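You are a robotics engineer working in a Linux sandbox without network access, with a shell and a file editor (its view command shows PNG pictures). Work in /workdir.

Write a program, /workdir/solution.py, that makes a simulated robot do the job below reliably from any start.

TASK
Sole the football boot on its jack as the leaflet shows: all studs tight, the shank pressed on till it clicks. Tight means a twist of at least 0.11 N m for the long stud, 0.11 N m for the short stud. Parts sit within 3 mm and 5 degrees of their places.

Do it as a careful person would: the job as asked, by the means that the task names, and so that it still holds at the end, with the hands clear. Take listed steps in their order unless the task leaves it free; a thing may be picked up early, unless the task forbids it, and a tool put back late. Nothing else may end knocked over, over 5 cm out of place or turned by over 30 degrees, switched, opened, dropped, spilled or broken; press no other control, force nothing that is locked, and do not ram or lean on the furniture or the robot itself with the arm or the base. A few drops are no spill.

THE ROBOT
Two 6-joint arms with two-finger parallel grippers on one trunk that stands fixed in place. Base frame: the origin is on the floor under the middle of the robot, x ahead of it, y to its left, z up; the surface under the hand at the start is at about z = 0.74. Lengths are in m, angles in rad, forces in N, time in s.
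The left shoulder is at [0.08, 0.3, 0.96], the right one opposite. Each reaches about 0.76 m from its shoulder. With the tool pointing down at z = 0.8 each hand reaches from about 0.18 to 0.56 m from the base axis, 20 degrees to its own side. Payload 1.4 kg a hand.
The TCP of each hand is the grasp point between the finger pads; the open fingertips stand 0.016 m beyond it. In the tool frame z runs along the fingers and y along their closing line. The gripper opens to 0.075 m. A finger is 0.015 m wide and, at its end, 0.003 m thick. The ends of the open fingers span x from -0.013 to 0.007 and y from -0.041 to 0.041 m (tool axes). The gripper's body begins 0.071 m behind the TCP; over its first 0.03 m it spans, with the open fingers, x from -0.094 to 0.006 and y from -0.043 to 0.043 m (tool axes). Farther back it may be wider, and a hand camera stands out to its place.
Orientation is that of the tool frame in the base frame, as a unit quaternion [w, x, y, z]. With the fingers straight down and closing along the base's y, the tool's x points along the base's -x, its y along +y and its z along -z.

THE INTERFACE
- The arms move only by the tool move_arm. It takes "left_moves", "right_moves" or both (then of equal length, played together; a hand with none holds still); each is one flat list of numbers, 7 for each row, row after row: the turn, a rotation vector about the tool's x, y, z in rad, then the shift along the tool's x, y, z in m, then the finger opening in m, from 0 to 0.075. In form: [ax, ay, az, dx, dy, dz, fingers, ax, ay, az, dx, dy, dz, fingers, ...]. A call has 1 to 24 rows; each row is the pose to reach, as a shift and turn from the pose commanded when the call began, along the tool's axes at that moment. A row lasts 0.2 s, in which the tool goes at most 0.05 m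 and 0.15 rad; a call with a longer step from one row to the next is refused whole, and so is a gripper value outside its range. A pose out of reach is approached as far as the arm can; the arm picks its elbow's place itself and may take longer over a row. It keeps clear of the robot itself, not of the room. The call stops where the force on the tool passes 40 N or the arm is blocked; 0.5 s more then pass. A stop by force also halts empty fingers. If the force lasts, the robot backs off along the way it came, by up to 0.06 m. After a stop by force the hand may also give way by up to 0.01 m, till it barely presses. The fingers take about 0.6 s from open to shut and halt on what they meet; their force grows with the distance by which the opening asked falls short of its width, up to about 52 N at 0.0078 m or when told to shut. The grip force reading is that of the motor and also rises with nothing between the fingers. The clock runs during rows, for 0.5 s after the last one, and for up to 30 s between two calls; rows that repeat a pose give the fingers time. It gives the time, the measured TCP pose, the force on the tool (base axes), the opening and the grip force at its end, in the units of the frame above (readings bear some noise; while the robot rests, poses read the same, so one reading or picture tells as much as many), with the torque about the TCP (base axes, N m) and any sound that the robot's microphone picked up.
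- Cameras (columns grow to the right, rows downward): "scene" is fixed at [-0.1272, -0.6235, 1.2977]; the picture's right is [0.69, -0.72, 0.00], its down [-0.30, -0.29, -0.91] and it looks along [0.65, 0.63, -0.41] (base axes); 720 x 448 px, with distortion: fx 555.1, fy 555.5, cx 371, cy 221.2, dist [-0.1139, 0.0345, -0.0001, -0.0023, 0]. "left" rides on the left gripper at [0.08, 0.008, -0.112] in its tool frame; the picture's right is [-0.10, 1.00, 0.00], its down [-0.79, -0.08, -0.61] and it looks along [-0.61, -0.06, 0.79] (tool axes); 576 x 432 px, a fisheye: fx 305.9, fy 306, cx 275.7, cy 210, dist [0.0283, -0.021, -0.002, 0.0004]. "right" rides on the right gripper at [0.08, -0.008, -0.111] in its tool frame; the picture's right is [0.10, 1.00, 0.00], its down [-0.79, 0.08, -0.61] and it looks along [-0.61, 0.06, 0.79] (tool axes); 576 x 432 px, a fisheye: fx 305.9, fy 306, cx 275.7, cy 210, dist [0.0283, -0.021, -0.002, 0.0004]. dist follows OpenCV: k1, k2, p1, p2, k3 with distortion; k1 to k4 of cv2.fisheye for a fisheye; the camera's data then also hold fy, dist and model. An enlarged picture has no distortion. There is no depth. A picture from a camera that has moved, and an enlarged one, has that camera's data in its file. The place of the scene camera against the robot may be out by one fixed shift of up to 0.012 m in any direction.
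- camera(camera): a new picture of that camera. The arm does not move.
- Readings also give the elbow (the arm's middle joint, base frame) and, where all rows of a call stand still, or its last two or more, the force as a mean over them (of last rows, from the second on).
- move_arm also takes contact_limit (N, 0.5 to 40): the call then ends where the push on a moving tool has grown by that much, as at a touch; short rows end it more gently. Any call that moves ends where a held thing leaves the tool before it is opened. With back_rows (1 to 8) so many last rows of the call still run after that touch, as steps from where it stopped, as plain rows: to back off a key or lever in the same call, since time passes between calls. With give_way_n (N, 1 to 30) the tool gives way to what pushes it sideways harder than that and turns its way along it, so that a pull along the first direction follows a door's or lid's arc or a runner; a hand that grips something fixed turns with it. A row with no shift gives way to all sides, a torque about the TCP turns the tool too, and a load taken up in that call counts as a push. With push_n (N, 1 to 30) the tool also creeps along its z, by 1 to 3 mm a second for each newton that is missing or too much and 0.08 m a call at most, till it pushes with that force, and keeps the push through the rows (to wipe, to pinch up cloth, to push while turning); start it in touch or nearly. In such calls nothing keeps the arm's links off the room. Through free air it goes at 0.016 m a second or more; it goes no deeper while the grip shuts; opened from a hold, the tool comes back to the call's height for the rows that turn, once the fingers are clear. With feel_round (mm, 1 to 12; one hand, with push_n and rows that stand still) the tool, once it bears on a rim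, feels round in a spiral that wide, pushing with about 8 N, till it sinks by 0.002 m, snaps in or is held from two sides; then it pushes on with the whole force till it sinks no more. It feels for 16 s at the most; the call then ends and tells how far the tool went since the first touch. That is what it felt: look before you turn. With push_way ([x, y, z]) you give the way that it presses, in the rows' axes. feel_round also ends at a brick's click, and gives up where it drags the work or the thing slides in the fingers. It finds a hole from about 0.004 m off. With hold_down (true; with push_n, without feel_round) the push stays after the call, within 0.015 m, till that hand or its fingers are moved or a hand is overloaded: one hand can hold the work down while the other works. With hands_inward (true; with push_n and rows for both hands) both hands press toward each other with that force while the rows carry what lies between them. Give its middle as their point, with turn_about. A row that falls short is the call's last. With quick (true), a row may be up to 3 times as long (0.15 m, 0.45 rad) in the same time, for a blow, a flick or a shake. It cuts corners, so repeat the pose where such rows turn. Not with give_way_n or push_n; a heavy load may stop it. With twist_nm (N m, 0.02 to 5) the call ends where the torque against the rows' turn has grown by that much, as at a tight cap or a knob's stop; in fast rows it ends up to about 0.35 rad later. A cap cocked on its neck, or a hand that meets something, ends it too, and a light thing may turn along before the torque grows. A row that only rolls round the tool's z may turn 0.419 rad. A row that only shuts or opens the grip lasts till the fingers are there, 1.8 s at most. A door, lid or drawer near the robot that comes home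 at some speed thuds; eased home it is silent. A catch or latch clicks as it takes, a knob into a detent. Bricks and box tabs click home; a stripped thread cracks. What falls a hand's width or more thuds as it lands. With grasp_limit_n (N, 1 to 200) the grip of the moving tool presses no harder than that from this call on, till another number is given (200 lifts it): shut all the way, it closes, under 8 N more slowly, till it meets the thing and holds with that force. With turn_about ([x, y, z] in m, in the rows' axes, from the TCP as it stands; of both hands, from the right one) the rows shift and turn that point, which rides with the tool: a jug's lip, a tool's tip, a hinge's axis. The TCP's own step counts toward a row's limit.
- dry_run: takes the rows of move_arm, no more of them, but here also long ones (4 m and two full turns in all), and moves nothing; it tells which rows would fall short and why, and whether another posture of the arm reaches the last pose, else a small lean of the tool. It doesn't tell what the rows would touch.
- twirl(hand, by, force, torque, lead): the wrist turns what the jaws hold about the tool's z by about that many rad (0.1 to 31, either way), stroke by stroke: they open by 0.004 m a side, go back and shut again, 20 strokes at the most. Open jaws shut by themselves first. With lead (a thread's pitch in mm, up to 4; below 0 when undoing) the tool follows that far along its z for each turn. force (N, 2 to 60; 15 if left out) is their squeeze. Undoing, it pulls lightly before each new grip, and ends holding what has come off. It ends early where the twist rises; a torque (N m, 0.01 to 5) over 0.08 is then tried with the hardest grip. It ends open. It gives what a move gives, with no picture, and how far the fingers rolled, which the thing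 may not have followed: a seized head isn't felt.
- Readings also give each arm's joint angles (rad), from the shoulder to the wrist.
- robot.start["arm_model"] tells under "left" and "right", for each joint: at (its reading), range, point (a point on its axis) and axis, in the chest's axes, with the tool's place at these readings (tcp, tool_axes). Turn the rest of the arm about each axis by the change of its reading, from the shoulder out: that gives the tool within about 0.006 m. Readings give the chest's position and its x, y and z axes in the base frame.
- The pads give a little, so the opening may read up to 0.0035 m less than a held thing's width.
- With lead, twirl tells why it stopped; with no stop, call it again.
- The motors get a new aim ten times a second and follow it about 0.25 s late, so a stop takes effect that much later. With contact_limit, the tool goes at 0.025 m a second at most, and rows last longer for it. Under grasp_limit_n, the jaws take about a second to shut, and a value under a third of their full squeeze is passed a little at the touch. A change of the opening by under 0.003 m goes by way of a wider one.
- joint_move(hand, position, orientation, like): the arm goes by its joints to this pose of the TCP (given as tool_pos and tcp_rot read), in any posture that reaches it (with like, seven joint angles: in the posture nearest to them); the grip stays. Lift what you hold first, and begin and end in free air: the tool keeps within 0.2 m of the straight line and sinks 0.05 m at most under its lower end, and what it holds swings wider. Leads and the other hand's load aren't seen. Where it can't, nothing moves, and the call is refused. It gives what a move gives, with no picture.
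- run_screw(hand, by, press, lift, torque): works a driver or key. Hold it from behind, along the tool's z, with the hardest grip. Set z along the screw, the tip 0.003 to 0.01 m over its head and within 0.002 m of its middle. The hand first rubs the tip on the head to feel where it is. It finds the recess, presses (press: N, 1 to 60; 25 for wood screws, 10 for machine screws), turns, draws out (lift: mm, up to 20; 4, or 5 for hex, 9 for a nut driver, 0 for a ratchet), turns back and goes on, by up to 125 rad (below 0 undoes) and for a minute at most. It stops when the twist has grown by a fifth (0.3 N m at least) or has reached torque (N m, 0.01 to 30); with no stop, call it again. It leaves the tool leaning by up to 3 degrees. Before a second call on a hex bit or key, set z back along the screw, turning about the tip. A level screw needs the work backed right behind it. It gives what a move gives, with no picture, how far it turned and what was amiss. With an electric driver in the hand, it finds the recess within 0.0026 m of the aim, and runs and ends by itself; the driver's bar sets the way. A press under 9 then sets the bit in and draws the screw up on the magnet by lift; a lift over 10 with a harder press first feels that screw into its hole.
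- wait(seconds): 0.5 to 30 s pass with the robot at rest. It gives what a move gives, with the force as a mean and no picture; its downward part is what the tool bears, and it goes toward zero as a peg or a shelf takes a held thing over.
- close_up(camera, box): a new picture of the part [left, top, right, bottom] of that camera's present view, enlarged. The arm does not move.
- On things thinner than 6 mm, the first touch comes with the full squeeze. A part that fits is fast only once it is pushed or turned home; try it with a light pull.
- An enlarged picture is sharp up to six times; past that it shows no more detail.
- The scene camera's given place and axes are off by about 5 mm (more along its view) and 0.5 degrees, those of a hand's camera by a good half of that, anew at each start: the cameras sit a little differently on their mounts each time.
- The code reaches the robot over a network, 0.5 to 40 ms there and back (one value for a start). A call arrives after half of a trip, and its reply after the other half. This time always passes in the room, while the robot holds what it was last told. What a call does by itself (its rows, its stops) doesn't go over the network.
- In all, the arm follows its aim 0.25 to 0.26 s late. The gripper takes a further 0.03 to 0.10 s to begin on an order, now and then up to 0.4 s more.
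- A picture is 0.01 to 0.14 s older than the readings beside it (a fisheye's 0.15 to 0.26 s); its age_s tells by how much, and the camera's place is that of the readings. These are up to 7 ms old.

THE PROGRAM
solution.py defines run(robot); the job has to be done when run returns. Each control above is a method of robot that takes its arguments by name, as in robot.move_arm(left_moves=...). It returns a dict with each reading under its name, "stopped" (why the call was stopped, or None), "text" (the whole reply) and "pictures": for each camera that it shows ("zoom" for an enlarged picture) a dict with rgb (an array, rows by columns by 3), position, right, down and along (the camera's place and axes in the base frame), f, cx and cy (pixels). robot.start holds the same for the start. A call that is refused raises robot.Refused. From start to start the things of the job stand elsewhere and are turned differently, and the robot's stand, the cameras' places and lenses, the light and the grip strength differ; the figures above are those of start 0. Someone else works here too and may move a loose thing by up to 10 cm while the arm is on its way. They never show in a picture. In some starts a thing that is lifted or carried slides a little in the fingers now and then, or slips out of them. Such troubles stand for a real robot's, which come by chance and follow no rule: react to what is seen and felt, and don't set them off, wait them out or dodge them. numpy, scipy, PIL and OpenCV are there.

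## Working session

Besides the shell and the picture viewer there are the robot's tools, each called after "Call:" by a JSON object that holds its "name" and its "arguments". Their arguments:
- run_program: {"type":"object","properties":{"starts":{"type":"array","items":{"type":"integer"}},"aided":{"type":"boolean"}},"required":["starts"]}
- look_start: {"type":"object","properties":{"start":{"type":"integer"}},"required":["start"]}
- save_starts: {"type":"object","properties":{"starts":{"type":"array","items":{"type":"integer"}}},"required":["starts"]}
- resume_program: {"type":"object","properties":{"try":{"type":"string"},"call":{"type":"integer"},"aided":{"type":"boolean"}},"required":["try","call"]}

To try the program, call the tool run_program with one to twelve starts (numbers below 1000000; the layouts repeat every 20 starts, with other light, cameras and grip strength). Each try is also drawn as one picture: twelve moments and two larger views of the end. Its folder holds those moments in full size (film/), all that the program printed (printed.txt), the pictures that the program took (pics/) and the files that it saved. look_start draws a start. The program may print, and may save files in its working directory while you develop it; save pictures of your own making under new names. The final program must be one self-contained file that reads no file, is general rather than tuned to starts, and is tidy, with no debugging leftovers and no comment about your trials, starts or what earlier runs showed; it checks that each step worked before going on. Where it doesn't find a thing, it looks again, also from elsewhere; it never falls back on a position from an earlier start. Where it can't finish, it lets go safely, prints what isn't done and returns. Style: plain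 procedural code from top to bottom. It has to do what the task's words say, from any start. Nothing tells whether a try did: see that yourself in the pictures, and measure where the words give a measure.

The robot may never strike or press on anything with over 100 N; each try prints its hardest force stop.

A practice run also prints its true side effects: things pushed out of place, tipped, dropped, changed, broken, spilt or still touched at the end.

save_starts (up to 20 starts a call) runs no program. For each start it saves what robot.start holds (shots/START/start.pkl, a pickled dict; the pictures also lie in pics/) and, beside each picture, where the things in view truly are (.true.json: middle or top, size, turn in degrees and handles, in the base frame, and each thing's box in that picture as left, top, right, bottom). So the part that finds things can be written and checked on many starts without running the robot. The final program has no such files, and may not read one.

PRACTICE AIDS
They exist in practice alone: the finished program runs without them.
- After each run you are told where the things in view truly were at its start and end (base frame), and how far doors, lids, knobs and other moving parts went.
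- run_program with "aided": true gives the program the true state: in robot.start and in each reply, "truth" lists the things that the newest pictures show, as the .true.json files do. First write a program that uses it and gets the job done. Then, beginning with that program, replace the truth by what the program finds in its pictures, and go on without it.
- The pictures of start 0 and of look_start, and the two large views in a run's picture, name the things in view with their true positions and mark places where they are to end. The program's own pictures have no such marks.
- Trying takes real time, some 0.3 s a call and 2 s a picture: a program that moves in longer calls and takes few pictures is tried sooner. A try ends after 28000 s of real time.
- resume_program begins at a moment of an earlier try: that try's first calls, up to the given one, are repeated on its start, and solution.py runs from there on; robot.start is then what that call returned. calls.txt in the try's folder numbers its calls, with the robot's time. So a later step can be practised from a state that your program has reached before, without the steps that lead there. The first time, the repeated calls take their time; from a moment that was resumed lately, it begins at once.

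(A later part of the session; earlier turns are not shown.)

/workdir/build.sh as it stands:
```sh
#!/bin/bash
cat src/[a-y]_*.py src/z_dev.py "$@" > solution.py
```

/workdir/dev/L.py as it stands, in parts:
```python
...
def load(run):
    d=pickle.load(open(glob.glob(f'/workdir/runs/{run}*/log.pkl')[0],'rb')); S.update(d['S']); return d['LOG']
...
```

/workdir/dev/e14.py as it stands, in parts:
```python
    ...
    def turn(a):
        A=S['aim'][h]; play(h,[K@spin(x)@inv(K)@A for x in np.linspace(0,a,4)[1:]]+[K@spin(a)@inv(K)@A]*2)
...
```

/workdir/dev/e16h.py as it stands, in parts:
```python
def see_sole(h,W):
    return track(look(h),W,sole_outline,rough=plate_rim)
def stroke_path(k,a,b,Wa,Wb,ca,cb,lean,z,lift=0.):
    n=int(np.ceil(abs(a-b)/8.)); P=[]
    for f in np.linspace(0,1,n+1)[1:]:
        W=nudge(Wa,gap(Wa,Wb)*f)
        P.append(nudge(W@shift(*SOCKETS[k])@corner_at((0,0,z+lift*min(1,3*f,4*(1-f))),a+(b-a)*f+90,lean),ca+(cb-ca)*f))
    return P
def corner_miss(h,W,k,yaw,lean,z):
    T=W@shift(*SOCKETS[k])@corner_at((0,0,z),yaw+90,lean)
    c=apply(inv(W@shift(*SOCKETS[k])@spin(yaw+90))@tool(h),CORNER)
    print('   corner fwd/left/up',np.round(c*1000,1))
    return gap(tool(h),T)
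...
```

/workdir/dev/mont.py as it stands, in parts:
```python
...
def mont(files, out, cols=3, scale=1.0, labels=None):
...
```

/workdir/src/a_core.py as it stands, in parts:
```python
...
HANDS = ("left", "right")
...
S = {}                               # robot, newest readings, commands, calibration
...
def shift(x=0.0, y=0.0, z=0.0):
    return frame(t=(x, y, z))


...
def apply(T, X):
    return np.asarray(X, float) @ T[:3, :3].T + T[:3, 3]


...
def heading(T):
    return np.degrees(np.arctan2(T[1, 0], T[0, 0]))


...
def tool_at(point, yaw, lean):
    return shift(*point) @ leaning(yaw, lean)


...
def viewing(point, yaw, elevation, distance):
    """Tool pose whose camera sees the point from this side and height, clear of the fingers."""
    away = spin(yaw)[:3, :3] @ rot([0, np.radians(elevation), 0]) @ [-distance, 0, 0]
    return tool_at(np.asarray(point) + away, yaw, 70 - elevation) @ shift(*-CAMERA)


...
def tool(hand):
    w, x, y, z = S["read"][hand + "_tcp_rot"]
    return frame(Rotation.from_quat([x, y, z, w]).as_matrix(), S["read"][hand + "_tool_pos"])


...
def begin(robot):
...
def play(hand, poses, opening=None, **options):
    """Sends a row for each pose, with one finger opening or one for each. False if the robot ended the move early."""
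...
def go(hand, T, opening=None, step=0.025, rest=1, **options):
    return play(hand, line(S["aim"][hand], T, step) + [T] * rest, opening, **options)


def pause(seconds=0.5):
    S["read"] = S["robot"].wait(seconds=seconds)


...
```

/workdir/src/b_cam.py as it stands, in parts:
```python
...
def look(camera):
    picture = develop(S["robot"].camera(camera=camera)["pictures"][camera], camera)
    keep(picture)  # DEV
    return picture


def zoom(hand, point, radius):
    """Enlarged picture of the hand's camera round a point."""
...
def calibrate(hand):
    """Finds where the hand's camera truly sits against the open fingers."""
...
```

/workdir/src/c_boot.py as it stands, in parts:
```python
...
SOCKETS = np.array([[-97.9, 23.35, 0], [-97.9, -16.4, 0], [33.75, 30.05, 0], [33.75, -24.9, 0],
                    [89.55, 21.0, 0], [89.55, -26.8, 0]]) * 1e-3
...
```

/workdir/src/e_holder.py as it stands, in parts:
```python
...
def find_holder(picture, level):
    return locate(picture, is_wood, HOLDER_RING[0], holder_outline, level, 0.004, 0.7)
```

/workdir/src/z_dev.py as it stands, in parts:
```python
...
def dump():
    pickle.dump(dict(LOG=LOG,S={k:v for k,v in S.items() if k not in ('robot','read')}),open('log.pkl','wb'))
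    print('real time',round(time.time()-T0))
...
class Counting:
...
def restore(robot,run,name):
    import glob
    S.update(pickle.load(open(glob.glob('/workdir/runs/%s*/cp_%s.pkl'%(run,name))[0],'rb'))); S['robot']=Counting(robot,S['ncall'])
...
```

```bash
cd /workdir; cat > dev/e17.py <<'EOF'
def run(robot):
    restore(robot,'022','s24'); h='right'; k=5; lean=40; z=.0025; hi,lo=80,20
    cur=-15
    for squeeze,opt in ((.012,dict(twist_nm=.08)),(.012,{}),(0.,dict(twist_nm=.15)),(0.,{}),(0.,{})):
        Wa,Wb,c=S['Wa'],S['Wb2'],S['c']; cb=c*[0,0,1,0,0,0]
        print('--- squeeze',squeeze,opt)
        here=S['aim'][h]; cur=heading(here@np.diag([-1,1,-1,1.]))
        back=stroke_path(k,cur,hi,Wb,Wa,cb,c,lean,z,.004)
        play(h,[here]*2+back+back[-1:]*2,.032)
        S['Wa'],sh=see_sole(h,Wa); m=corner_miss(h,S['Wa'],k,hi,lean,z)
        A=back[-1]; turn=stroke_path(k,hi,lo,Wa,Wb,c,cb,lean,z)
        play(h,[A]*3,squeeze)
        if opt: play(h,turn,squeeze,**opt); print('   yaw',heading(tool(h)@np.diag([-1,1,-1,1.])))
        else:
            for T in turn[:5]:
                play(h,[T],squeeze); print('   yaw',heading(tool(h)@np.diag([-1,1,-1,1.])))
        zoom('left',apply(S['WL'],SOCKETS[k])+[0,0,.004],.02)
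    play(h,[S['aim'][h]]*2,.032)
    go(h,shift(z=.03)@S['aim'][h])
    zoom('left',apply(S['WL'],SOCKETS[k])+[0,0,.004],.02)
    dump()
EOF
./build.sh dev/e16h.py dev/e17.py
```

```text
(no output)
```

Call:
{"name": "resume_program", "arguments": {"try": "022_start0", "call": 233}}

```text
start 0: the program crashed; ended at 315 s after 1 calls; force stops 0; side effects: fb stud2 is still touched; picture: runs/023_start0/film.png
truly, at the start (base frame, m): sole plate middle [0.556, 0.372, 0.761], turned 24.0 degrees; long stud middle [0.414, -0.147, 0.76], turned -93.0 degrees; long stud middle [0.461, -0.2, 0.76], turned -93.0 degrees; short stud middle [0.417, -0.097, 0.758], turned -93.0 degrees; short stud middle [0.411, -0.197, 0.758], turned -93.0 degrees; short stud middle [0.467, -0.1, 0.758], turned -93.0 degrees; short stud middle [0.464, -0.15, 0.758], turned -93.0 degrees; shank middle [0.595, -0.109, 0.744], turned -58.0 degrees; stud holder middle [0.439, -0.149, 0.747], turned -93.0 degrees; plate rest middle [0.552, 0.373, 0.747], turned 24.0 degrees; football boot middle [0.538, 0.087, 0.833], turned -90.0 degrees; leaflet middle [0.788, -0.168, 0.873], turned -91.0 degrees
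truly, at the end (base frame, m): sole plate middle [0.537, 0.087, 0.909], turned -89.0 degrees; long stud middle [0.413, -0.149, 0.76], turned -93.0 degrees; long stud middle [0.461, -0.201, 0.76], turned -92.0 degrees; short stud middle [0.51, -0.004, 0.913], turned -78.0 degrees; short stud middle [0.411, -0.199, 0.758], turned -92.0 degrees; short stud middle [0.466, -0.101, 0.758], turned -93.0 degrees; short stud middle [0.463, -0.151, 0.758], turned -93.0 degrees; shank middle [0.595, -0.109, 0.744], turned -58.0 degrees; football boot middle [0.538, 0.086, 0.833], turned -90.0 degrees; stud holder middle [0.438, -0.15, 0.747], turned -93.0 degrees; leaflet middle [0.788, -0.168, 0.873], turned -91.0 degrees; plate rest middle [0.552, 0.373, 0.747], turned 24.0 degrees
--- squeeze 0.012 {'twist_nm': 0.08}
Traceback (most recent call last):
  File "solution.py", line 836, in run
    play(h,[here]*2+back+back[-1:]*2,.032)
    ~~~~^^^^^^^^^^^^^^^^^^^^^^^^^^^^^^^^^^
  File "solution.py", line 163, in play
    S["read"] = S["robot"].move_arm(**{hand + "_moves": [float(v) for v in rows]}, **options)
                ~~~~~~~~~~~~~~~~~~~^^^^^^^^^^^^^^^^^^^^^^^^^^^^^^^^^^^^^^^^^^^^^^^^^^^^^^^^^^
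  File "solution.py", line 784, in g
    return f(**a)
Refused: row 3 steps farther than a row can; nothing moved
```

```bash
cd /workdir; sed -i 's/cur=heading(here@np.diag(\[-1,1,-1,1.\]))/cur=heading(inv(Wa)@here@np.diag([-1,1,-1,1.]))-90/' dev/e17.py; sed -i 's/play(h,\[here\]\*2+back+back\[-1:\]\*2,.032)/play(h,[here]*2+line(here,back[0])+back[1:]+back[-1:]*2,.032)/' dev/e17.py; ./build.sh dev/e16h.py dev/e17.py
```

```text
(no output)
```

Call:
{"name": "resume_program", "arguments": {"try": "022_start0", "call": 233}}

```text
start 0: the program ran to its end; ended at 350 s after 40 calls; force stops 0; side effects: none; picture: runs/024_start0/film.png
truly, at the start (base frame, m): sole plate middle [0.556, 0.372, 0.761], turned 24.0 degrees; long stud middle [0.414, -0.147, 0.76], turned -93.0 degrees; long stud middle [0.461, -0.2, 0.76], turned -93.0 degrees; short stud middle [0.417, -0.097, 0.758], turned -93.0 degrees; short stud middle [0.411, -0.197, 0.758], turned -93.0 degrees; short stud middle [0.467, -0.1, 0.758], turned -93.0 degrees; short stud middle [0.464, -0.15, 0.758], turned -93.0 degrees; shank middle [0.595, -0.109, 0.744], turned -58.0 degrees; stud holder middle [0.439, -0.149, 0.747], turned -93.0 degrees; plate rest middle [0.552, 0.373, 0.747], turned 24.0 degrees; football boot middle [0.538, 0.087, 0.833], turned -90.0 degrees; leaflet middle [0.788, -0.168, 0.873], turned -91.0 degrees
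truly, at the end (base frame, m): sole plate middle [0.536, 0.087, 0.909], turned -90.0 degrees; long stud middle [0.413, -0.149, 0.76], turned -93.0 degrees; long stud middle [0.461, -0.201, 0.76], turned -92.0 degrees; short stud middle [0.508, -0.003, 0.913], turned -118.0 degrees; short stud middle [0.411, -0.199, 0.758], turned -92.0 degrees; short stud middle [0.466, -0.101, 0.758], turned -93.0 degrees; short stud middle [0.463, -0.151, 0.758], turned -93.0 degrees; shank middle [0.595, -0.109, 0.744], turned -58.0 degrees; football boot middle [0.537, 0.086, 0.833], turned -91.0 degrees; stud holder middle [0.438, -0.15, 0.747], turned -93.0 degrees; leaflet middle [0.788, -0.168, 0.873], turned -91.0 degrees; plate rest middle [0.552, 0.373, 0.747], turned 24.0 degrees
 grew by the amount asked; the commanded pose is now the measured one
   yaw 81.34878534343403
--- squeeze 0.0 {}
r t=334.8 err [-0.7  0.8  2.8] lag [-2  6 -1 -2  2  7] F [-0.9, -1.2, 0.3] T [0.0, 0.0, -0.04] w 0.0323 0.0
  track right sole_outline [539.5  82.9 900.4] yaw -87.1 tilt [0.5 1.6] 0.84 [0.3 0.2 0.1 2.3 1.  1.6]
   corner fwd/left/up [0.5 1.4 3.4]
r t=336.1 err [-1.4  1.6  2.9] lag [ -3  -3  18 -19   5  12] F [3.4, 2.3, 1.5] T [-0.06, 0.08, 0.01] w 0.016 51.6
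r t=336.9 err [-2.1  2.4  2.1] lag [  3  -7  17 -24  37  48] F [0.6, -0.5, 1.0] T [0.04, -0.09, 0.36] w 0.0159 51.5
   yaw 77.04727869081937
r t=337.6 err [-1.6  2.7  1.8] lag [  2  -4  10 -14  36  48] F [4.1, 1.6, 3.7] T [-0.14, -0.04, 0.37] w 0.0159 52.6
   yaw 69.84718194872526
r t=338.3 err [-2.5  2.7  1.4] lag [  0  -3  10 -18  35  54] F [3.4, 0.7, 3.3] T [-0.14, 0.0, 0.39] w 0.0159 52.0
   yaw 62.9806941300706
r t=339.0 err [-2.4  3.   1.2] lag [  2  -1   4 -10  43  57] F [5.0, 1.7, 2.2] T [-0.03, -0.04, 0.54] w 0.0159 52.5
   yaw 55.90816298785789
r t=339.7 err [-1.6  2.7  0.9] lag [ 3 -1  5 -7 44 66] F [1.9, -0.5, 2.0] T [-0.05, -0.02, 0.54] w 0.0159 52.2
   yaw 49.27710328375661
--- squeeze 0.0 {}
r t=342.4 err [-1.9  0.8  2. ] lag [ -3   2   5 -12   1  10] F [-3.4, -2.0, -1.4] T [-0.02, -0.02, -0.02] w 0.0317 0.0
  track right sole_outline [537.9  82.7 900.5] yaw -88.6 tilt [0.6 1.6] 0.82 [0.3 0.2 0.1 2.4 1.1 1.6]
   corner fwd/left/up [ 0.2 -3.   2.3]
r t=343.8 err [-3.1  1.4  2.3] lag [ -2 -11  31 -38  13  20] F [-2.1, 0.0, -0.4] T [-0.03, -0.05, 0.02] w 0.0157 52.1
r t=344.5 err [-4.5  2.7  1.5] lag [  0  -9  21 -39  39  66] F [4.2, 0.5, 2.6] T [0.0, -0.07, 0.54] w 0.0158 52.4
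   yaw 78.70618980863156
r t=345.3 err [-4.9  2.9  0.2] lag [  0  -6  13 -31  43  72] F [-4.6, -3.7, -0.3] T [0.12, -0.19, 0.68] w 0.0157 52.0
   yaw 71.78051059068471
r t=346.2 err [-3.9  3.5  0.7] lag [  0  -3   8 -18  41  57] F [7.6, 2.3, 0.7] T [-0.08, 0.2, 0.38] w 0.0161 51.8
   yaw 63.57150760467023
r t=346.9 err [-1.9  3.4  0.1] lag [  0  -9  16 -18  38  55] F [1.2, -0.1, 2.5] T [-0.07, -0.14, 0.39] w 0.016 52.2
   yaw 56.12253597330254
r t=347.7 err [-0.5  3.6  0.3] lag [ 3 -8 13 -9 43 55] F [3.0, 1.9, 0.9] T [-0.07, 0.01, 0.41] w 0.016 52.5
   yaw 48.744145290415176
r t=348.8 err [-1.2  1.7 -1.3] lag [ 1 -4  2 -2 21 20] F [0.2, 0.5, -0.5] T [0.03, 0.0, 0.03] w 0.0318 0.0
r t=349.9 err [-1.9  0.6 -4.4] lag [  2  -1 -14   9  19  17] F [0.4, 0.1, -0.4] T [0.02, 0.02, 0.02] w 0.0318 0.0
real time 94
```

View /workdir/dev/m1.png

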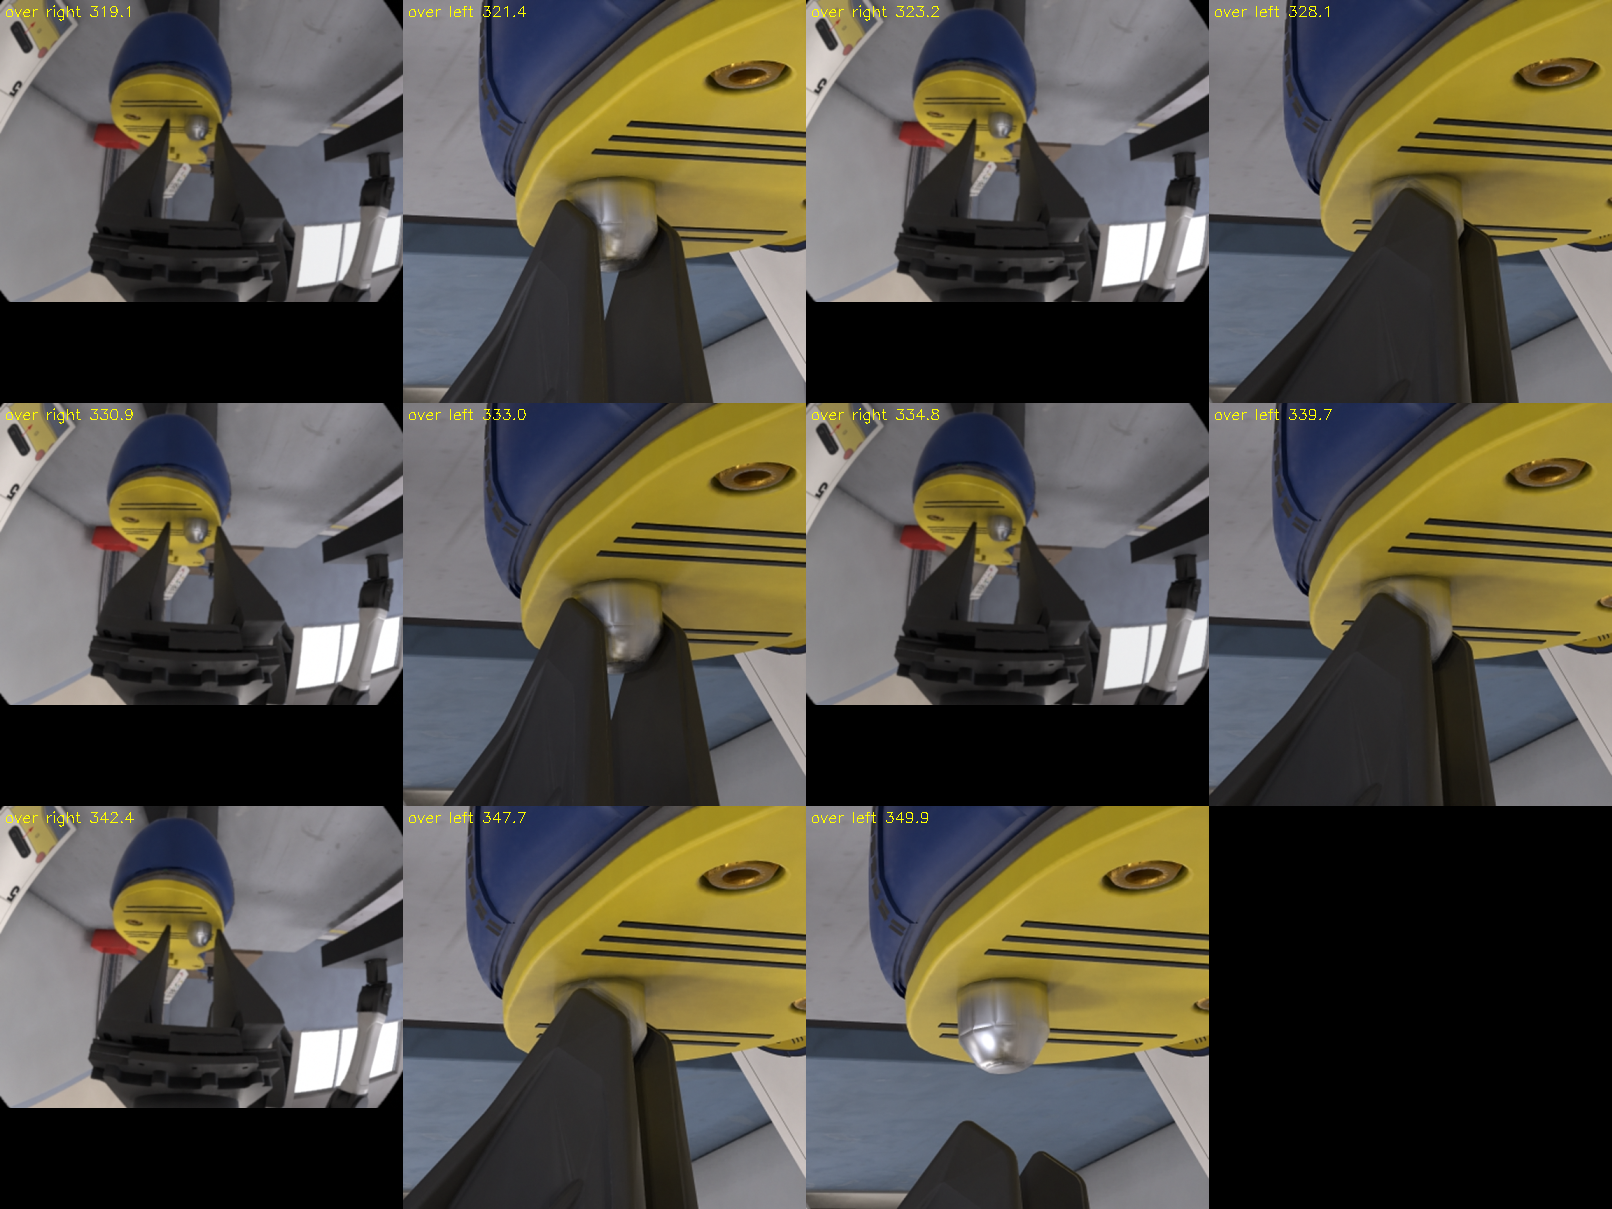

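```bash
cd /workdir; ls runs/024_start0/pics | wc -l; cat > dev/e18.py <<'EOF'
def run(robot):
    robot=Counting(robot); begin(robot); pause(); print('clock',time.time())
    for h in HANDS: calibrate(h)
    h='right'
    S['tag']='holder'
    go(h,tool_at((.42,-.2,.98),20,30)); print(S['read'].keys(), S['read']['pictures'].keys())
    go(h,viewing((.47,-.14,.754),15,55,.30),rest=3)
    p=look(h); H=find_holder(p,.75)
    if H is not None: zoom(h,H[:3,3],.1)
    S['tag']='shank'
    go(h,viewing((.575,-.155,.748),10,45,.24),rest=3)
    look(h); zoom(h,np.array([.575,-.155,.748]),.11)
    print('clock',time.time())
    dump()
EOF
./build.sh dev/e18.py
```

```text
24
```

Call:
{"name": "run_program", "arguments": {"starts": [1,2,3,4,5,6,7,9]}}

```text
start 1: the program crashed; ended at 1 s after 4 calls; force stops 0; side effects: none; picture: runs/025_start1/film.png
truly, at the start (base frame, m): sole plate middle [0.463, 0.355, 0.761], turned 0.0 degrees; long stud middle [0.485, -0.196, 0.76], turned -88.0 degrees; long stud middle [0.537, -0.244, 0.76], turned -88.0 degrees; short stud middle [0.483, -0.146, 0.758], turned -88.0 degrees; short stud middle [0.487, -0.246, 0.758], turned -88.0 degrees; short stud middle [0.533, -0.144, 0.758], turned -88.0 degrees; short stud middle [0.535, -0.194, 0.758], turned -88.0 degrees; shank middle [0.63, -0.087, 0.744], turned -96.0 degrees; plate rest middle [0.46, 0.358, 0.747], turned 0.0 degrees; stud holder middle [0.51, -0.195, 0.747], turned -88.0 degrees; football boot middle [0.538, 0.087, 0.833], turned -90.0 degrees; leaflet middle [0.803, -0.137, 0.873], turned -82.0 degrees
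truly, at the end (base frame, m): sole plate middle [0.463, 0.355, 0.761], turned 0.0 degrees; long stud middle [0.485, -0.196, 0.76], turned -88.0 degrees; long stud middle [0.537, -0.244, 0.76], turned -88.0 degrees; short stud middle [0.483, -0.146, 0.758], turned -88.0 degrees; short stud middle [0.487, -0.246, 0.758], turned -88.0 degrees; short stud middle [0.533, -0.144, 0.758], turned -88.0 degrees; short stud middle [0.535, -0.194, 0.758], turned -88.0 degrees; shank middle [0.63, -0.087, 0.744], turned -96.0 degrees; plate rest middle [0.46, 0.358, 0.747], turned 0.0 degrees; stud holder middle [0.51, -0.195, 0.747], turned -88.0 degrees; football boot middle [0.538, 0.087, 0.833], turned -90.0 degrees; leaflet middle [0.803, -0.137, 0.873], turned -82.0 degrees
clock 1797968707.962133
fingers [-0.84512312  2.53201404  1.63045482] 0.8833333333333333
fingers [-4.47958822  0.53826179  5.75776122] 0.9833333333333333
Traceback (most recent call last):
  File "solution.py", line 800, in run
    go(h,tool_at((.42,-.2,.98),20,30)); print(S['read'].keys(), S['read']['pictures'].keys())
    ~~^^^^^^^^^^^^^^^^^^^^^^^^^^^^^^^^
  File "solution.py", line 180, in go
    return play(hand, line(S["aim"][hand], T, step) + [T] * rest, opening, **options)
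  File "solution.py", line 163, in play
    S["read"] = S["robot"].move_arm(**{hand + "_moves": [float(v) for v in rows]}, **options)
                ~~~~~~~~~~~~~~~~~~~^^^^^^^^^^^^^^^^^^^^^^^^^^^^^^^^^^^^^^^^^^^^^^^^^^^^^^^^^^
  File "solution.py", line 784, in g
    return f(**a)
Refused: 0.0751 is not a number from 0 to 0.075

start 2: the program crashed; ended at 1 s after 4 calls; force stops 0; side effects: none; picture: runs/025_start2/film.png
truly, at the start (base frame, m): sole plate middle [0.423, 0.385, 0.761], turned -29.0 degrees; long stud middle [0.432, -0.207, 0.76], turned -91.0 degrees; long stud middle [0.481, -0.257, 0.76], turned -91.0 degrees; short stud middle [0.433, -0.157, 0.758], turned -91.0 degrees; short stud middle [0.431, -0.257, 0.758], turned -91.0 degrees; short stud middle [0.483, -0.157, 0.758], turned -91.0 degrees; short stud middle [0.482, -0.207, 0.758], turned -91.0 degrees; shank middle [0.608, -0.208, 0.744], turned -82.0 degrees; plate rest middle [0.421, 0.389, 0.747], turned -29.0 degrees; stud holder middle [0.457, -0.207, 0.747], turned -91.0 degrees; football boot middle [0.538, 0.087, 0.833], turned -90.0 degrees; leaflet middle [0.777, -0.173, 0.873], turned -79.0 degrees
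truly, at the end (base frame, m): sole plate middle [0.423, 0.385, 0.761], turned -29.0 degrees; long stud middle [0.432, -0.207, 0.76], turned -91.0 degrees; long stud middle [0.481, -0.257, 0.76], turned -91.0 degrees; short stud middle [0.433, -0.157, 0.758], turned -91.0 degrees; short stud middle [0.431, -0.257, 0.758], turned -91.0 degrees; short stud middle [0.483, -0.157, 0.758], turned -91.0 degrees; short stud middle [0.482, -0.207, 0.758], turned -91.0 degrees; shank middle [0.608, -0.208, 0.744], turned -82.0 degrees; plate rest middle [0.421, 0.389, 0.747], turned -29.0 degrees; stud holder middle [0.457, -0.207, 0.747], turned -91.0 degrees; football boot middle [0.538, 0.087, 0.833], turned -90.0 degrees; leaflet middle [0.777, -0.173, 0.873], turned -79.0 degrees
clock 1797968709.1050494
fingers [ 0.73075184 -2.74162502 -0.05972029] 0.8833333333333333
fingers [2.26454334 1.90503855 0.31050948] 0.9666666666666667
Traceback (most recent call last):
  File "solution.py", line 800, in run
    go(h,tool_at((.42,-.2,.98),20,30)); print(S['read'].keys(), S['read']['pictures'].keys())
    ~~^^^^^^^^^^^^^^^^^^^^^^^^^^^^^^^^
  File "solution.py", line 180, in go
    return play(hand, line(S["aim"][hand], T, step) + [T] * rest, opening, **options)
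  File "solution.py", line 163, in play
    S["read"] = S["robot"].move_arm(**{hand + "_moves": [float(v) for v in rows]}, **options)
                ~~~~~~~~~~~~~~~~~~~^^^^^^^^^^^^^^^^^^^^^^^^^^^^^^^^^^^^^^^^^^^^^^^^^^^^^^^^^^
  File "solution.py", line 784, in g
    return f(**a)
Refused: 0.0753 is not a number from 0 to 0.075

start 3: the program ran to its end; ended at 8 s after 10 calls; force stops 0; side effects: none; picture: runs/025_start3/film.png
truly, at the start (base frame, m): sole plate middle [0.421, 0.362, 0.761], turned -30.0 degrees; long stud middle [0.397, -0.163, 0.76], turned -87.0 degrees; long stud middle [0.45, -0.21, 0.76], turned -87.0 degrees; short stud middle [0.395, -0.113, 0.758], turned -87.0 degrees; short stud middle [0.4, -0.213, 0.758], turned -87.0 degrees; short stud middle [0.445, -0.11, 0.758], turned -87.0 degrees; short stud middle [0.447, -0.16, 0.758], turned -87.0 degrees; shank middle [0.525, -0.128, 0.744], turned -51.0 degrees; plate rest middle [0.42, 0.366, 0.747], turned -30.0 degrees; stud holder middle [0.422, -0.161, 0.747], turned -87.0 degrees; football boot middle [0.538, 0.087, 0.833], turned -90.0 degrees; leaflet middle [0.808, -0.155, 0.873], turned -92.0 degrees
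truly, at the end (base frame, m): sole plate middle [0.421, 0.362, 0.761], turned -30.0 degrees; long stud middle [0.397, -0.163, 0.76], turned -87.0 degrees; long stud middle [0.45, -0.21, 0.76], turned -87.0 degrees; short stud middle [0.395, -0.113, 0.758], turned -87.0 degrees; short stud middle [0.4, -0.213, 0.758], turned -87.0 degrees; short stud middle [0.445, -0.11, 0.758], turned -87.0 degrees; short stud middle [0.447, -0.16, 0.758], turned -87.0 degrees; shank middle [0.525, -0.128, 0.744], turned -51.0 degrees; stud holder middle [0.422, -0.161, 0.747], turned -87.0 degrees; plate rest middle [0.42, 0.366, 0.747], turned -30.0 degrees; football boot middle [0.538, 0.087, 0.833], turned -90.0 degrees; leaflet middle [0.808, -0.155, 0.873], turned -92.0 degrees
clock 1797968755.4911754
fingers [ 4.21958662 -0.98609533 -5.47039608] 0.85
fingers [ 2.10771917  0.68225404 -3.24202022] 0.5666666666666667
r t=3.3 err [ 0.5 -0.8 -0.9] lag [ 3 -8  8 -8  0 -5] F [4.4, 0.6, 0.6] T [-0.04, 0.05, -0.03] w 0.0747 0.1
dict_keys(['stopped', 'text', 'time_s', 'left_tool_pos', 'left_tcp_rot', 'left_contact_force', 'left_ft_torque', 'left_gripper_width', 'left_finger_force', 'left_joint angles', 'left_elbow', 'right_tool_pos', 'right_tcp_rot', 'right_contact_force', 'right_ft_torque', 'right_gripper_width', 'right_finger_force', 'right_joint angles', 'right_elbow', "right joints allow a turn about the tool's z of", 'chest position', 'chest axes', 'pictures']) dict_keys([])
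r t=5.2 err [ 1.1 -0.9  0.7] lag [5 2 0 2 4 2] F [-2.4, -0.3, -0.9] T [0.0, 0.0, -0.01] w 0.0747 0.0
 locate holder_outline [ 417.5 -155.2  759. ] yaw 90.2 tilt [ 1.2 -1.7] 0.71 0.95 0.0004373597020158595
 locate holder_outline [ 417.5 -155.2  759.1] yaw 90.3 tilt [ 1.2 -1.7] 0.55 0.95 0.00043389654702744566
 locate holder_outline [ 417.5 -155.2  759. ] yaw 90.2 tilt [ 1.2 -1.7] 0.72 0.95 0.0004376288455265178
r t=8.2 err [-1.9  1.6  1.3] lag [ -3   1   5 -13   2  -6] F [-2.7, -0.6, -0.3] T [0.02, -0.01, 0.01] w 0.0747 0.0
clock 1797968783.1211054
real time 29

start 4: the program crashed; ended at 1 s after 4 calls; force stops 0; side effects: none; picture: runs/025_start4/film.png
truly, at the start (base frame, m): sole plate middle [0.598, 0.353, 0.761], turned -11.0 degrees; long stud middle [0.387, -0.209, 0.76], turned -56.0 degrees; long stud middle [0.456, -0.223, 0.76], turned -56.0 degrees; short stud middle [0.358, -0.168, 0.758], turned -56.0 degrees; short stud middle [0.415, -0.251, 0.758], turned -56.0 degrees; short stud middle [0.4, -0.14, 0.758], turned -56.0 degrees; short stud middle [0.428, -0.181, 0.758], turned -56.0 degrees; shank middle [0.604, -0.187, 0.744], turned -96.0 degrees; stud holder middle [0.407, -0.195, 0.747], turned -56.0 degrees; football boot middle [0.538, 0.087, 0.833], turned -90.0 degrees; plate rest middle [0.595, 0.356, 0.747], turned -11.0 degrees; leaflet middle [0.797, -0.197, 0.873], turned -76.0 degrees
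truly, at the end (base frame, m): sole plate middle [0.598, 0.353, 0.761], turned -11.0 degrees; long stud middle [0.387, -0.209, 0.76], turned -56.0 degrees; long stud middle [0.456, -0.223, 0.76], turned -56.0 degrees; short stud middle [0.358, -0.168, 0.758], turned -56.0 degrees; short stud middle [0.415, -0.251, 0.758], turned -56.0 degrees; short stud middle [0.4, -0.14, 0.758], turned -56.0 degrees; short stud middle [0.428, -0.181, 0.758], turned -56.0 degrees; shank middle [0.604, -0.187, 0.744], turned -96.0 degrees; stud holder middle [0.407, -0.195, 0.747], turned -56.0 degrees; football boot middle [0.538, 0.087, 0.833], turned -90.0 degrees; plate rest middle [0.595, 0.356, 0.747], turned -11.0 degrees; leaflet middle [0.797, -0.197, 0.873], turned -76.0 degrees
clock 1797968745.4551678
fingers [-1.09401445  0.32048897  3.73317805] 0.9
fingers [ 0.47838619  0.5445372  -0.84250032] 0.9333333333333333
Traceback (most recent call last):
  File "solution.py", line 800, in run
    go(h,tool_at((.42,-.2,.98),20,30)); print(S['read'].keys(), S['read']['pictures'].keys())
    ~~^^^^^^^^^^^^^^^^^^^^^^^^^^^^^^^^
  File "solution.py", line 180, in go
    return play(hand, line(S["aim"][hand], T, step) + [T] * rest, opening, **options)
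  File "solution.py", line 163, in play
    S["read"] = S["robot"].move_arm(**{hand + "_moves": [float(v) for v in rows]}, **options)
                ~~~~~~~~~~~~~~~~~~~^^^^^^^^^^^^^^^^^^^^^^^^^^^^^^^^^^^^^^^^^^^^^^^^^^^^^^^^^^
  File "solution.py", line 784, in g
    return f(**a)
Refused: 0.0751 is not a number from 0 to 0.075

start 5: the program crashed; ended at 1 s after 4 calls; force stops 0; side effects: none; picture: runs/025_start5/film.png
truly, at the start (base frame, m): sole plate middle [0.529, 0.346, 0.761], turned 13.0 degrees; long stud middle [0.453, -0.208, 0.76], turned -86.0 degrees; long stud middle [0.506, -0.254, 0.76], turned -86.0 degrees; short stud middle [0.449, -0.158, 0.758], turned -86.0 degrees; short stud middle [0.456, -0.258, 0.758], turned -86.0 degrees; short stud middle [0.499, -0.155, 0.758], turned -86.0 degrees; short stud middle [0.503, -0.205, 0.758], turned -86.0 degrees; shank middle [0.589, -0.135, 0.744], turned -62.0 degrees; stud holder middle [0.478, -0.206, 0.747], turned -86.0 degrees; plate rest middle [0.525, 0.348, 0.747], turned 13.0 degrees; football boot middle [0.538, 0.087, 0.833], turned -90.0 degrees; leaflet middle [0.757, -0.232, 0.873], turned -92.0 degrees
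truly, at the end (base frame, m): sole plate middle [0.529, 0.346, 0.761], turned 13.0 degrees; long stud middle [0.453, -0.208, 0.76], turned -86.0 degrees; long stud middle [0.506, -0.254, 0.76], turned -86.0 degrees; short stud middle [0.449, -0.158, 0.758], turned -86.0 degrees; short stud middle [0.456, -0.258, 0.758], turned -86.0 degrees; short stud middle [0.499, -0.155, 0.758], turned -86.0 degrees; short stud middle [0.503, -0.205, 0.758], turned -86.0 degrees; shank middle [0.589, -0.135, 0.744], turned -62.0 degrees; stud holder middle [0.478, -0.206, 0.747], turned -86.0 degrees; plate rest middle [0.525, 0.348, 0.747], turned 13.0 degrees; football boot middle [0.538, 0.087, 0.833], turned -90.0 degrees; leaflet middle [0.757, -0.232, 0.873], turned -92.0 degrees
clock 1797968701.2661223
fingers [-0.80799116  2.94713649  0.87699899] 0.7666666666666667
fingers [ 3.95251324 -1.5968941   1.22819452] 0.8666666666666667
Traceback (most recent call last):
  File "solution.py", line 800, in run
    go(h,tool_at((.42,-.2,.98),20,30)); print(S['read'].keys(), S['read']['pictures'].keys())
    ~~^^^^^^^^^^^^^^^^^^^^^^^^^^^^^^^^
  File "solution.py", line 180, in go
    return play(hand, line(S["aim"][hand], T, step) + [T] * rest, opening, **options)
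  File "solution.py", line 163, in play
    S["read"] = S["robot"].move_arm(**{hand + "_moves": [float(v) for v in rows]}, **options)
                ~~~~~~~~~~~~~~~~~~~^^^^^^^^^^^^^^^^^^^^^^^^^^^^^^^^^^^^^^^^^^^^^^^^^^^^^^^^^^
  File "solution.py", line 784, in g
    return f(**a)
Refused: 0.0751 is not a number from 0 to 0.075

start 6: the program crashed; ended at 1 s after 4 calls; force stops 0; side effects: none; picture: runs/025_start6/film.png
truly, at the start (base frame, m): sole plate middle [0.586, 0.422, 0.761], turned -8.0 degrees; long stud middle [0.451, -0.153, 0.76], turned -118.0 degrees; long stud middle [0.472, -0.221, 0.76], turned -118.0 degrees; short stud middle [0.474, -0.109, 0.758], turned -118.0 degrees; short stud middle [0.428, -0.197, 0.758], turned -118.0 degrees; short stud middle [0.519, -0.132, 0.758], turned -118.0 degrees; short stud middle [0.496, -0.176, 0.758], turned -118.0 degrees; shank middle [0.601, -0.221, 0.744], turned -83.0 degrees; stud holder middle [0.473, -0.165, 0.747], turned -118.0 degrees; football boot middle [0.538, 0.087, 0.833], turned -90.0 degrees; plate rest middle [0.583, 0.426, 0.747], turned -8.0 degrees; leaflet middle [0.812, -0.175, 0.873], turned -86.0 degrees
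truly, at the end (base frame, m): sole plate middle [0.586, 0.422, 0.761], turned -8.0 degrees; long stud middle [0.451, -0.153, 0.76], turned -118.0 degrees; long stud middle [0.472, -0.221, 0.76], turned -118.0 degrees; short stud middle [0.474, -0.109, 0.758], turned -118.0 degrees; short stud middle [0.428, -0.197, 0.758], turned -118.0 degrees; short stud middle [0.519, -0.132, 0.758], turned -118.0 degrees; short stud middle [0.496, -0.176, 0.758], turned -118.0 degrees; shank middle [0.601, -0.221, 0.744], turned -83.0 degrees; stud holder middle [0.473, -0.165, 0.747], turned -118.0 degrees; football boot middle [0.538, 0.087, 0.833], turned -90.0 degrees; plate rest middle [0.583, 0.426, 0.747], turned -8.0 degrees; leaflet middle [0.812, -0.175, 0.873], turned -86.0 degrees
clock 1797968756.6033766
fingers [ 1.23114513 -1.31421267 -4.56237092] 0.8666666666666667
fingers [ 6.17882556 -0.66204716 -2.43023027] 0.9666666666666667
Traceback (most recent call last):
  File "solution.py", line 800, in run
    go(h,tool_at((.42,-.2,.98),20,30)); print(S['read'].keys(), S['read']['pictures'].keys())
    ~~^^^^^^^^^^^^^^^^^^^^^^^^^^^^^^^^
  File "solution.py", line 180, in go
    return play(hand, line(S["aim"][hand], T, step) + [T] * rest, opening, **options)
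  File "solution.py", line 163, in play
    S["read"] = S["robot"].move_arm(**{hand + "_moves": [float(v) for v in rows]}, **options)
                ~~~~~~~~~~~~~~~~~~~^^^^^^^^^^^^^^^^^^^^^^^^^^^^^^^^^^^^^^^^^^^^^^^^^^^^^^^^^^
  File "solution.py", line 784, in g
    return f(**a)
Refused: 0.0753 is not a number from 0 to 0.075

start 7: the program ran to its end; ended at 8 s after 10 calls; force stops 0; side effects: none; picture: runs/025_start7/film.png
truly, at the start (base frame, m): sole plate middle [0.554, 0.419, 0.761], turned 7.0 degrees; long stud middle [0.445, -0.18, 0.76], turned -118.0 degrees; long stud middle [0.466, -0.248, 0.76], turned -118.0 degrees; short stud middle [0.468, -0.136, 0.758], turned -118.0 degrees; short stud middle [0.422, -0.224, 0.758], turned -118.0 degrees; short stud middle [0.513, -0.159, 0.758], turned -118.0 degrees; short stud middle [0.489, -0.204, 0.758], turned -118.0 degrees; shank middle [0.599, -0.195, 0.744], turned -96.0 degrees; stud holder middle [0.467, -0.192, 0.747], turned -118.0 degrees; plate rest middle [0.551, 0.421, 0.747], turned 7.0 degrees; football boot middle [0.538, 0.087, 0.833], turned -90.0 degrees; leaflet middle [0.792, -0.142, 0.873], turned -96.0 degrees
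truly, at the end (base frame, m): sole plate middle [0.554, 0.419, 0.761], turned 7.0 degrees; long stud middle [0.445, -0.18, 0.76], turned -118.0 degrees; long stud middle [0.466, -0.248, 0.76], turned -118.0 degrees; short stud middle [0.468, -0.136, 0.758], turned -118.0 degrees; short stud middle [0.422, -0.224, 0.758], turned -118.0 degrees; short stud middle [0.513, -0.159, 0.758], turned -118.0 degrees; short stud middle [0.489, -0.204, 0.758], turned -118.0 degrees; shank middle [0.599, -0.195, 0.744], turned -96.0 degrees; stud holder middle [0.467, -0.192, 0.747], turned -118.0 degrees; plate rest middle [0.551, 0.421, 0.747], turned 7.0 degrees; football boot middle [0.538, 0.087, 0.833], turned -90.0 degrees; leaflet middle [0.792, -0.142, 0.873], turned -96.0 degrees
clock 1797968752.0187805
fingers [1.82449375 0.69225474 3.07476301] 0.8333333333333334
fingers [6.26626067 0.4941228  0.45390402] 1.0
r t=3.3 err [-0.9 -3.4  0.4] lag [  7   1   3 -10  -4  -1] F [3.8, 1.1, 2.1] T [0.03, 0.02, -0.03] w 0.075 0.0
dict_keys(['stopped', 'text', 'time_s', 'left_tool_pos', 'left_tcp_rot', 'left_contact_force', 'left_ft_torque', 'left_gripper_width', 'left_finger_force', 'left_joint angles', 'left_elbow', 'right_tool_pos', 'right_tcp_rot', 'right_contact_force', 'right_ft_torque', 'right_gripper_width', 'right_finger_force', 'right_joint angles', 'right_elbow', "right joints allow a turn about the tool's z of", 'chest position', 'chest axes', 'pictures']) dict_keys([])
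r t=5.2 err [-0.8 -2.7 -0.2] lag [  5  11 -16  10   0   9] F [-2.6, 0.2, 0.3] T [0.01, -0.05, 0.03] w 0.075 0.1
 locate holder_outline [ 467.9 -193.6  752.9] yaw 61.4 tilt [0.5 0.8] 0.79 1.0 0.0005571152985327609
 locate holder_outline [ 467.9 -193.6  752.8] yaw 61.4 tilt [0.5 0.8] 0.66 1.0 0.0005565670633372027
 locate holder_outline [ 467.9 -193.6  752.9] yaw 61.4 tilt [0.5 0.8] 0.74 1.0 0.0005570035851156148
r t=8.3 err [-3.3 -0.4  1.7] lag [ -1   7  -2 -14   0   2] F [-1.9, -0.2, -0.2] T [0.03, -0.01, -0.01] w 0.075 0.1
clock 1797968779.3694942
real time 29

start 9: the program crashed; ended at 1 s after 4 calls; force stops 0; side effects: none; picture: runs/025_start9/film.png
truly, at the start (base frame, m): sole plate middle [0.616, 0.42, 0.761], turned -9.0 degrees; long stud middle [0.446, -0.205, 0.76], turned -83.0 degrees; long stud middle [0.502, -0.248, 0.76], turned -83.0 degrees; short stud middle [0.44, -0.155, 0.758], turned -83.0 degrees; short stud middle [0.452, -0.254, 0.758], turned -83.0 degrees; short stud middle [0.49, -0.149, 0.758], turned -83.0 degrees; short stud middle [0.496, -0.199, 0.758], turned -83.0 degrees; shank middle [0.573, -0.165, 0.744], turned -91.0 degrees; stud holder middle [0.471, -0.202, 0.747], turned -83.0 degrees; football boot middle [0.538, 0.087, 0.833], turned -90.0 degrees; plate rest middle [0.614, 0.423, 0.747], turned -9.0 degrees; leaflet middle [0.742, -0.144, 0.873], turned -90.0 degrees
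truly, at the end (base frame, m): sole plate middle [0.616, 0.42, 0.761], turned -9.0 degrees; long stud middle [0.446, -0.205, 0.76], turned -83.0 degrees; long stud middle [0.502, -0.248, 0.76], turned -83.0 degrees; short stud middle [0.44, -0.155, 0.758], turned -83.0 degrees; short stud middle [0.452, -0.254, 0.758], turned -83.0 degrees; short stud middle [0.49, -0.149, 0.758], turned -83.0 degrees; short stud middle [0.496, -0.199, 0.758], turned -83.0 degrees; shank middle [0.573, -0.165, 0.744], turned -91.0 degrees; stud holder middle [0.471, -0.202, 0.747], turned -83.0 degrees; football boot middle [0.538, 0.087, 0.833], turned -90.0 degrees; plate rest middle [0.614, 0.423, 0.747], turned -9.0 degrees; leaflet middle [0.742, -0.144, 0.873], turned -90.0 degrees
clock 1797968709.0026953
fingers [0.99210069 0.78725887 0.76451987] 0.9
fingers [-1.26517061 -1.69833027  2.20470673] 0.9833333333333333
Traceback (most recent call last):
  File "solution.py", line 800, in run
    go(h,tool_at((.42,-.2,.98),20,30)); print(S['read'].keys(), S['read']['pictures'].keys())
    ~~^^^^^^^^^^^^^^^^^^^^^^^^^^^^^^^^
  File "solution.py", line 180, in go
    return play(hand, line(S["aim"][hand], T, step) + [T] * rest, opening, **options)
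  File "solution.py", line 163, in play
    S["read"] = S["robot"].move_arm(**{hand + "_moves": [float(v) for v in rows]}, **options)
                ~~~~~~~~~~~~~~~~~~~^^^^^^^^^^^^^^^^^^^^^^^^^^^^^^^^^^^^^^^^^^^^^^^^^^^^^^^^^^
  File "solution.py", line 784, in g
    return f(**a)
Refused: 0.0751 is not a number from 0 to 0.075
```

```bash
cd /workdir; grep -H clock runs/*/printed.txt
```

```text
runs/025_start1/printed.txt:clock 1797968707.962133
runs/025_start2/printed.txt:clock 1797968709.1050494
runs/025_start3/printed.txt:clock 1797968755.4911754
runs/025_start3/printed.txt:clock 1797968783.1211054
runs/025_start4/printed.txt:clock 1797968745.4551678
runs/025_start5/printed.txt:clock 1797968701.2661223
runs/025_start6/printed.txt:clock 1797968756.6033766
runs/025_start7/printed.txt:clock 1797968752.0187805
runs/025_start7/printed.txt:clock 1797968779.3694942
runs/025_start9/printed.txt:clock 1797968709.0026953
```

```bash
cd /workdir; cat > dev/t1.py <<'EOF'
from L import *
ims=[]
for r in ('025_start3','025_start7'):
    L=load(r); ims+=[p['rgb'][:,:,::-1] for p in L[1:]]
mont(ims,'/workdir/dev/m1.png',5,.7)
EOF
python dev/t1.py; cat dev/k1.py; cat dev/mont.py; python - <<'EOF'
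import json
for s in range(20):
    t={}
    for c in ('scene','left','right'):
        for o in json.load(open(f'/workdir/shots/{s}/pics/000_{c}.true.json')):
            if s==0 and c=='scene': print(o)
EOF
```

```text
from L import *
import json
def best(hand,P,lean,yaws):
    r=[room(hand,corner_at(P,y,lean)) for y in yaws]; ok=[y for y,a in zip(yaws,r) if a>0.08]
    return '%s(%.2f)'%((int(min(ok)),int(max(ok))) if ok else '-',max(r))
print([np.round(offline(s)['chest position'],3).tolist() for s in range(20)])
offline(0); W=shift(.538,.087,.908)@spin(-90)
for hand in HANDS:
  for k in range(6):
    print(hand,k,*['L%d %s'%(l,best(hand,apply(W,SOCKETS[k])+[0,0,.012],l,np.arange(-120,121,5))) for l in (20,25,30,35,40,45,50,55)])
for s in range(20):
    offline(s); th=[t for c in('left','right','scene') for t in json.load(open(f'/workdir/shots/{s}/pics/000_{c}.true.json'))['things']]
    P=sorted({tuple(t['centre']) for t in th if t['name']=='long stud'})
    for p in P: print(s,p,*['L%d %s'%(l,best('left',np.r_[p[:2],.756],l,np.arange(-100,1,5))) for l in (30,40,50,60)])
import sys, cv2, numpy as np
def mont(files, out, cols=3, scale=1.0, labels=None):
    ims=[cv2.imread(f) if isinstance(f,str) else f for f in files]
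    ims=[cv2.resize(i,None,fx=scale,fy=scale,interpolation=cv2.INTER_AREA if scale<1 else cv2.INTER_CUBIC) for i in ims]
    h=max(i.shape[0] for i in ims); w=max(i.shape[1] for i in ims)
    rows=(len(ims)+cols-1)//cols
    M=np.zeros((rows*h,cols*w,3),np.uint8)
    for k,i in enumerate(ims):
        if i.ndim==2: i=cv2.cvtColor(i,cv2.COLOR_GRAY2BGR)
        r,c=divmod(k,cols); M[r*h:r*h+i.shape[0],c*w:c*w+i.shape[1]]=i
        if labels: cv2.putText(M,str(labels[k]),(c*w+4,r*h+16),cv2.FONT_HERSHEY_SIMPLEX,0.5,(0,255,255),1)
    cv2.imwrite(out,M)
if __name__=='__main__':
    out=sys.argv[1]; cols=int(sys.argv[2]); sc=float(sys.argv[3]); fs=sys.argv[4:]
    mont(fs,out,cols,sc,labels=[f[-28:] for f in fs])
time_s
things
```

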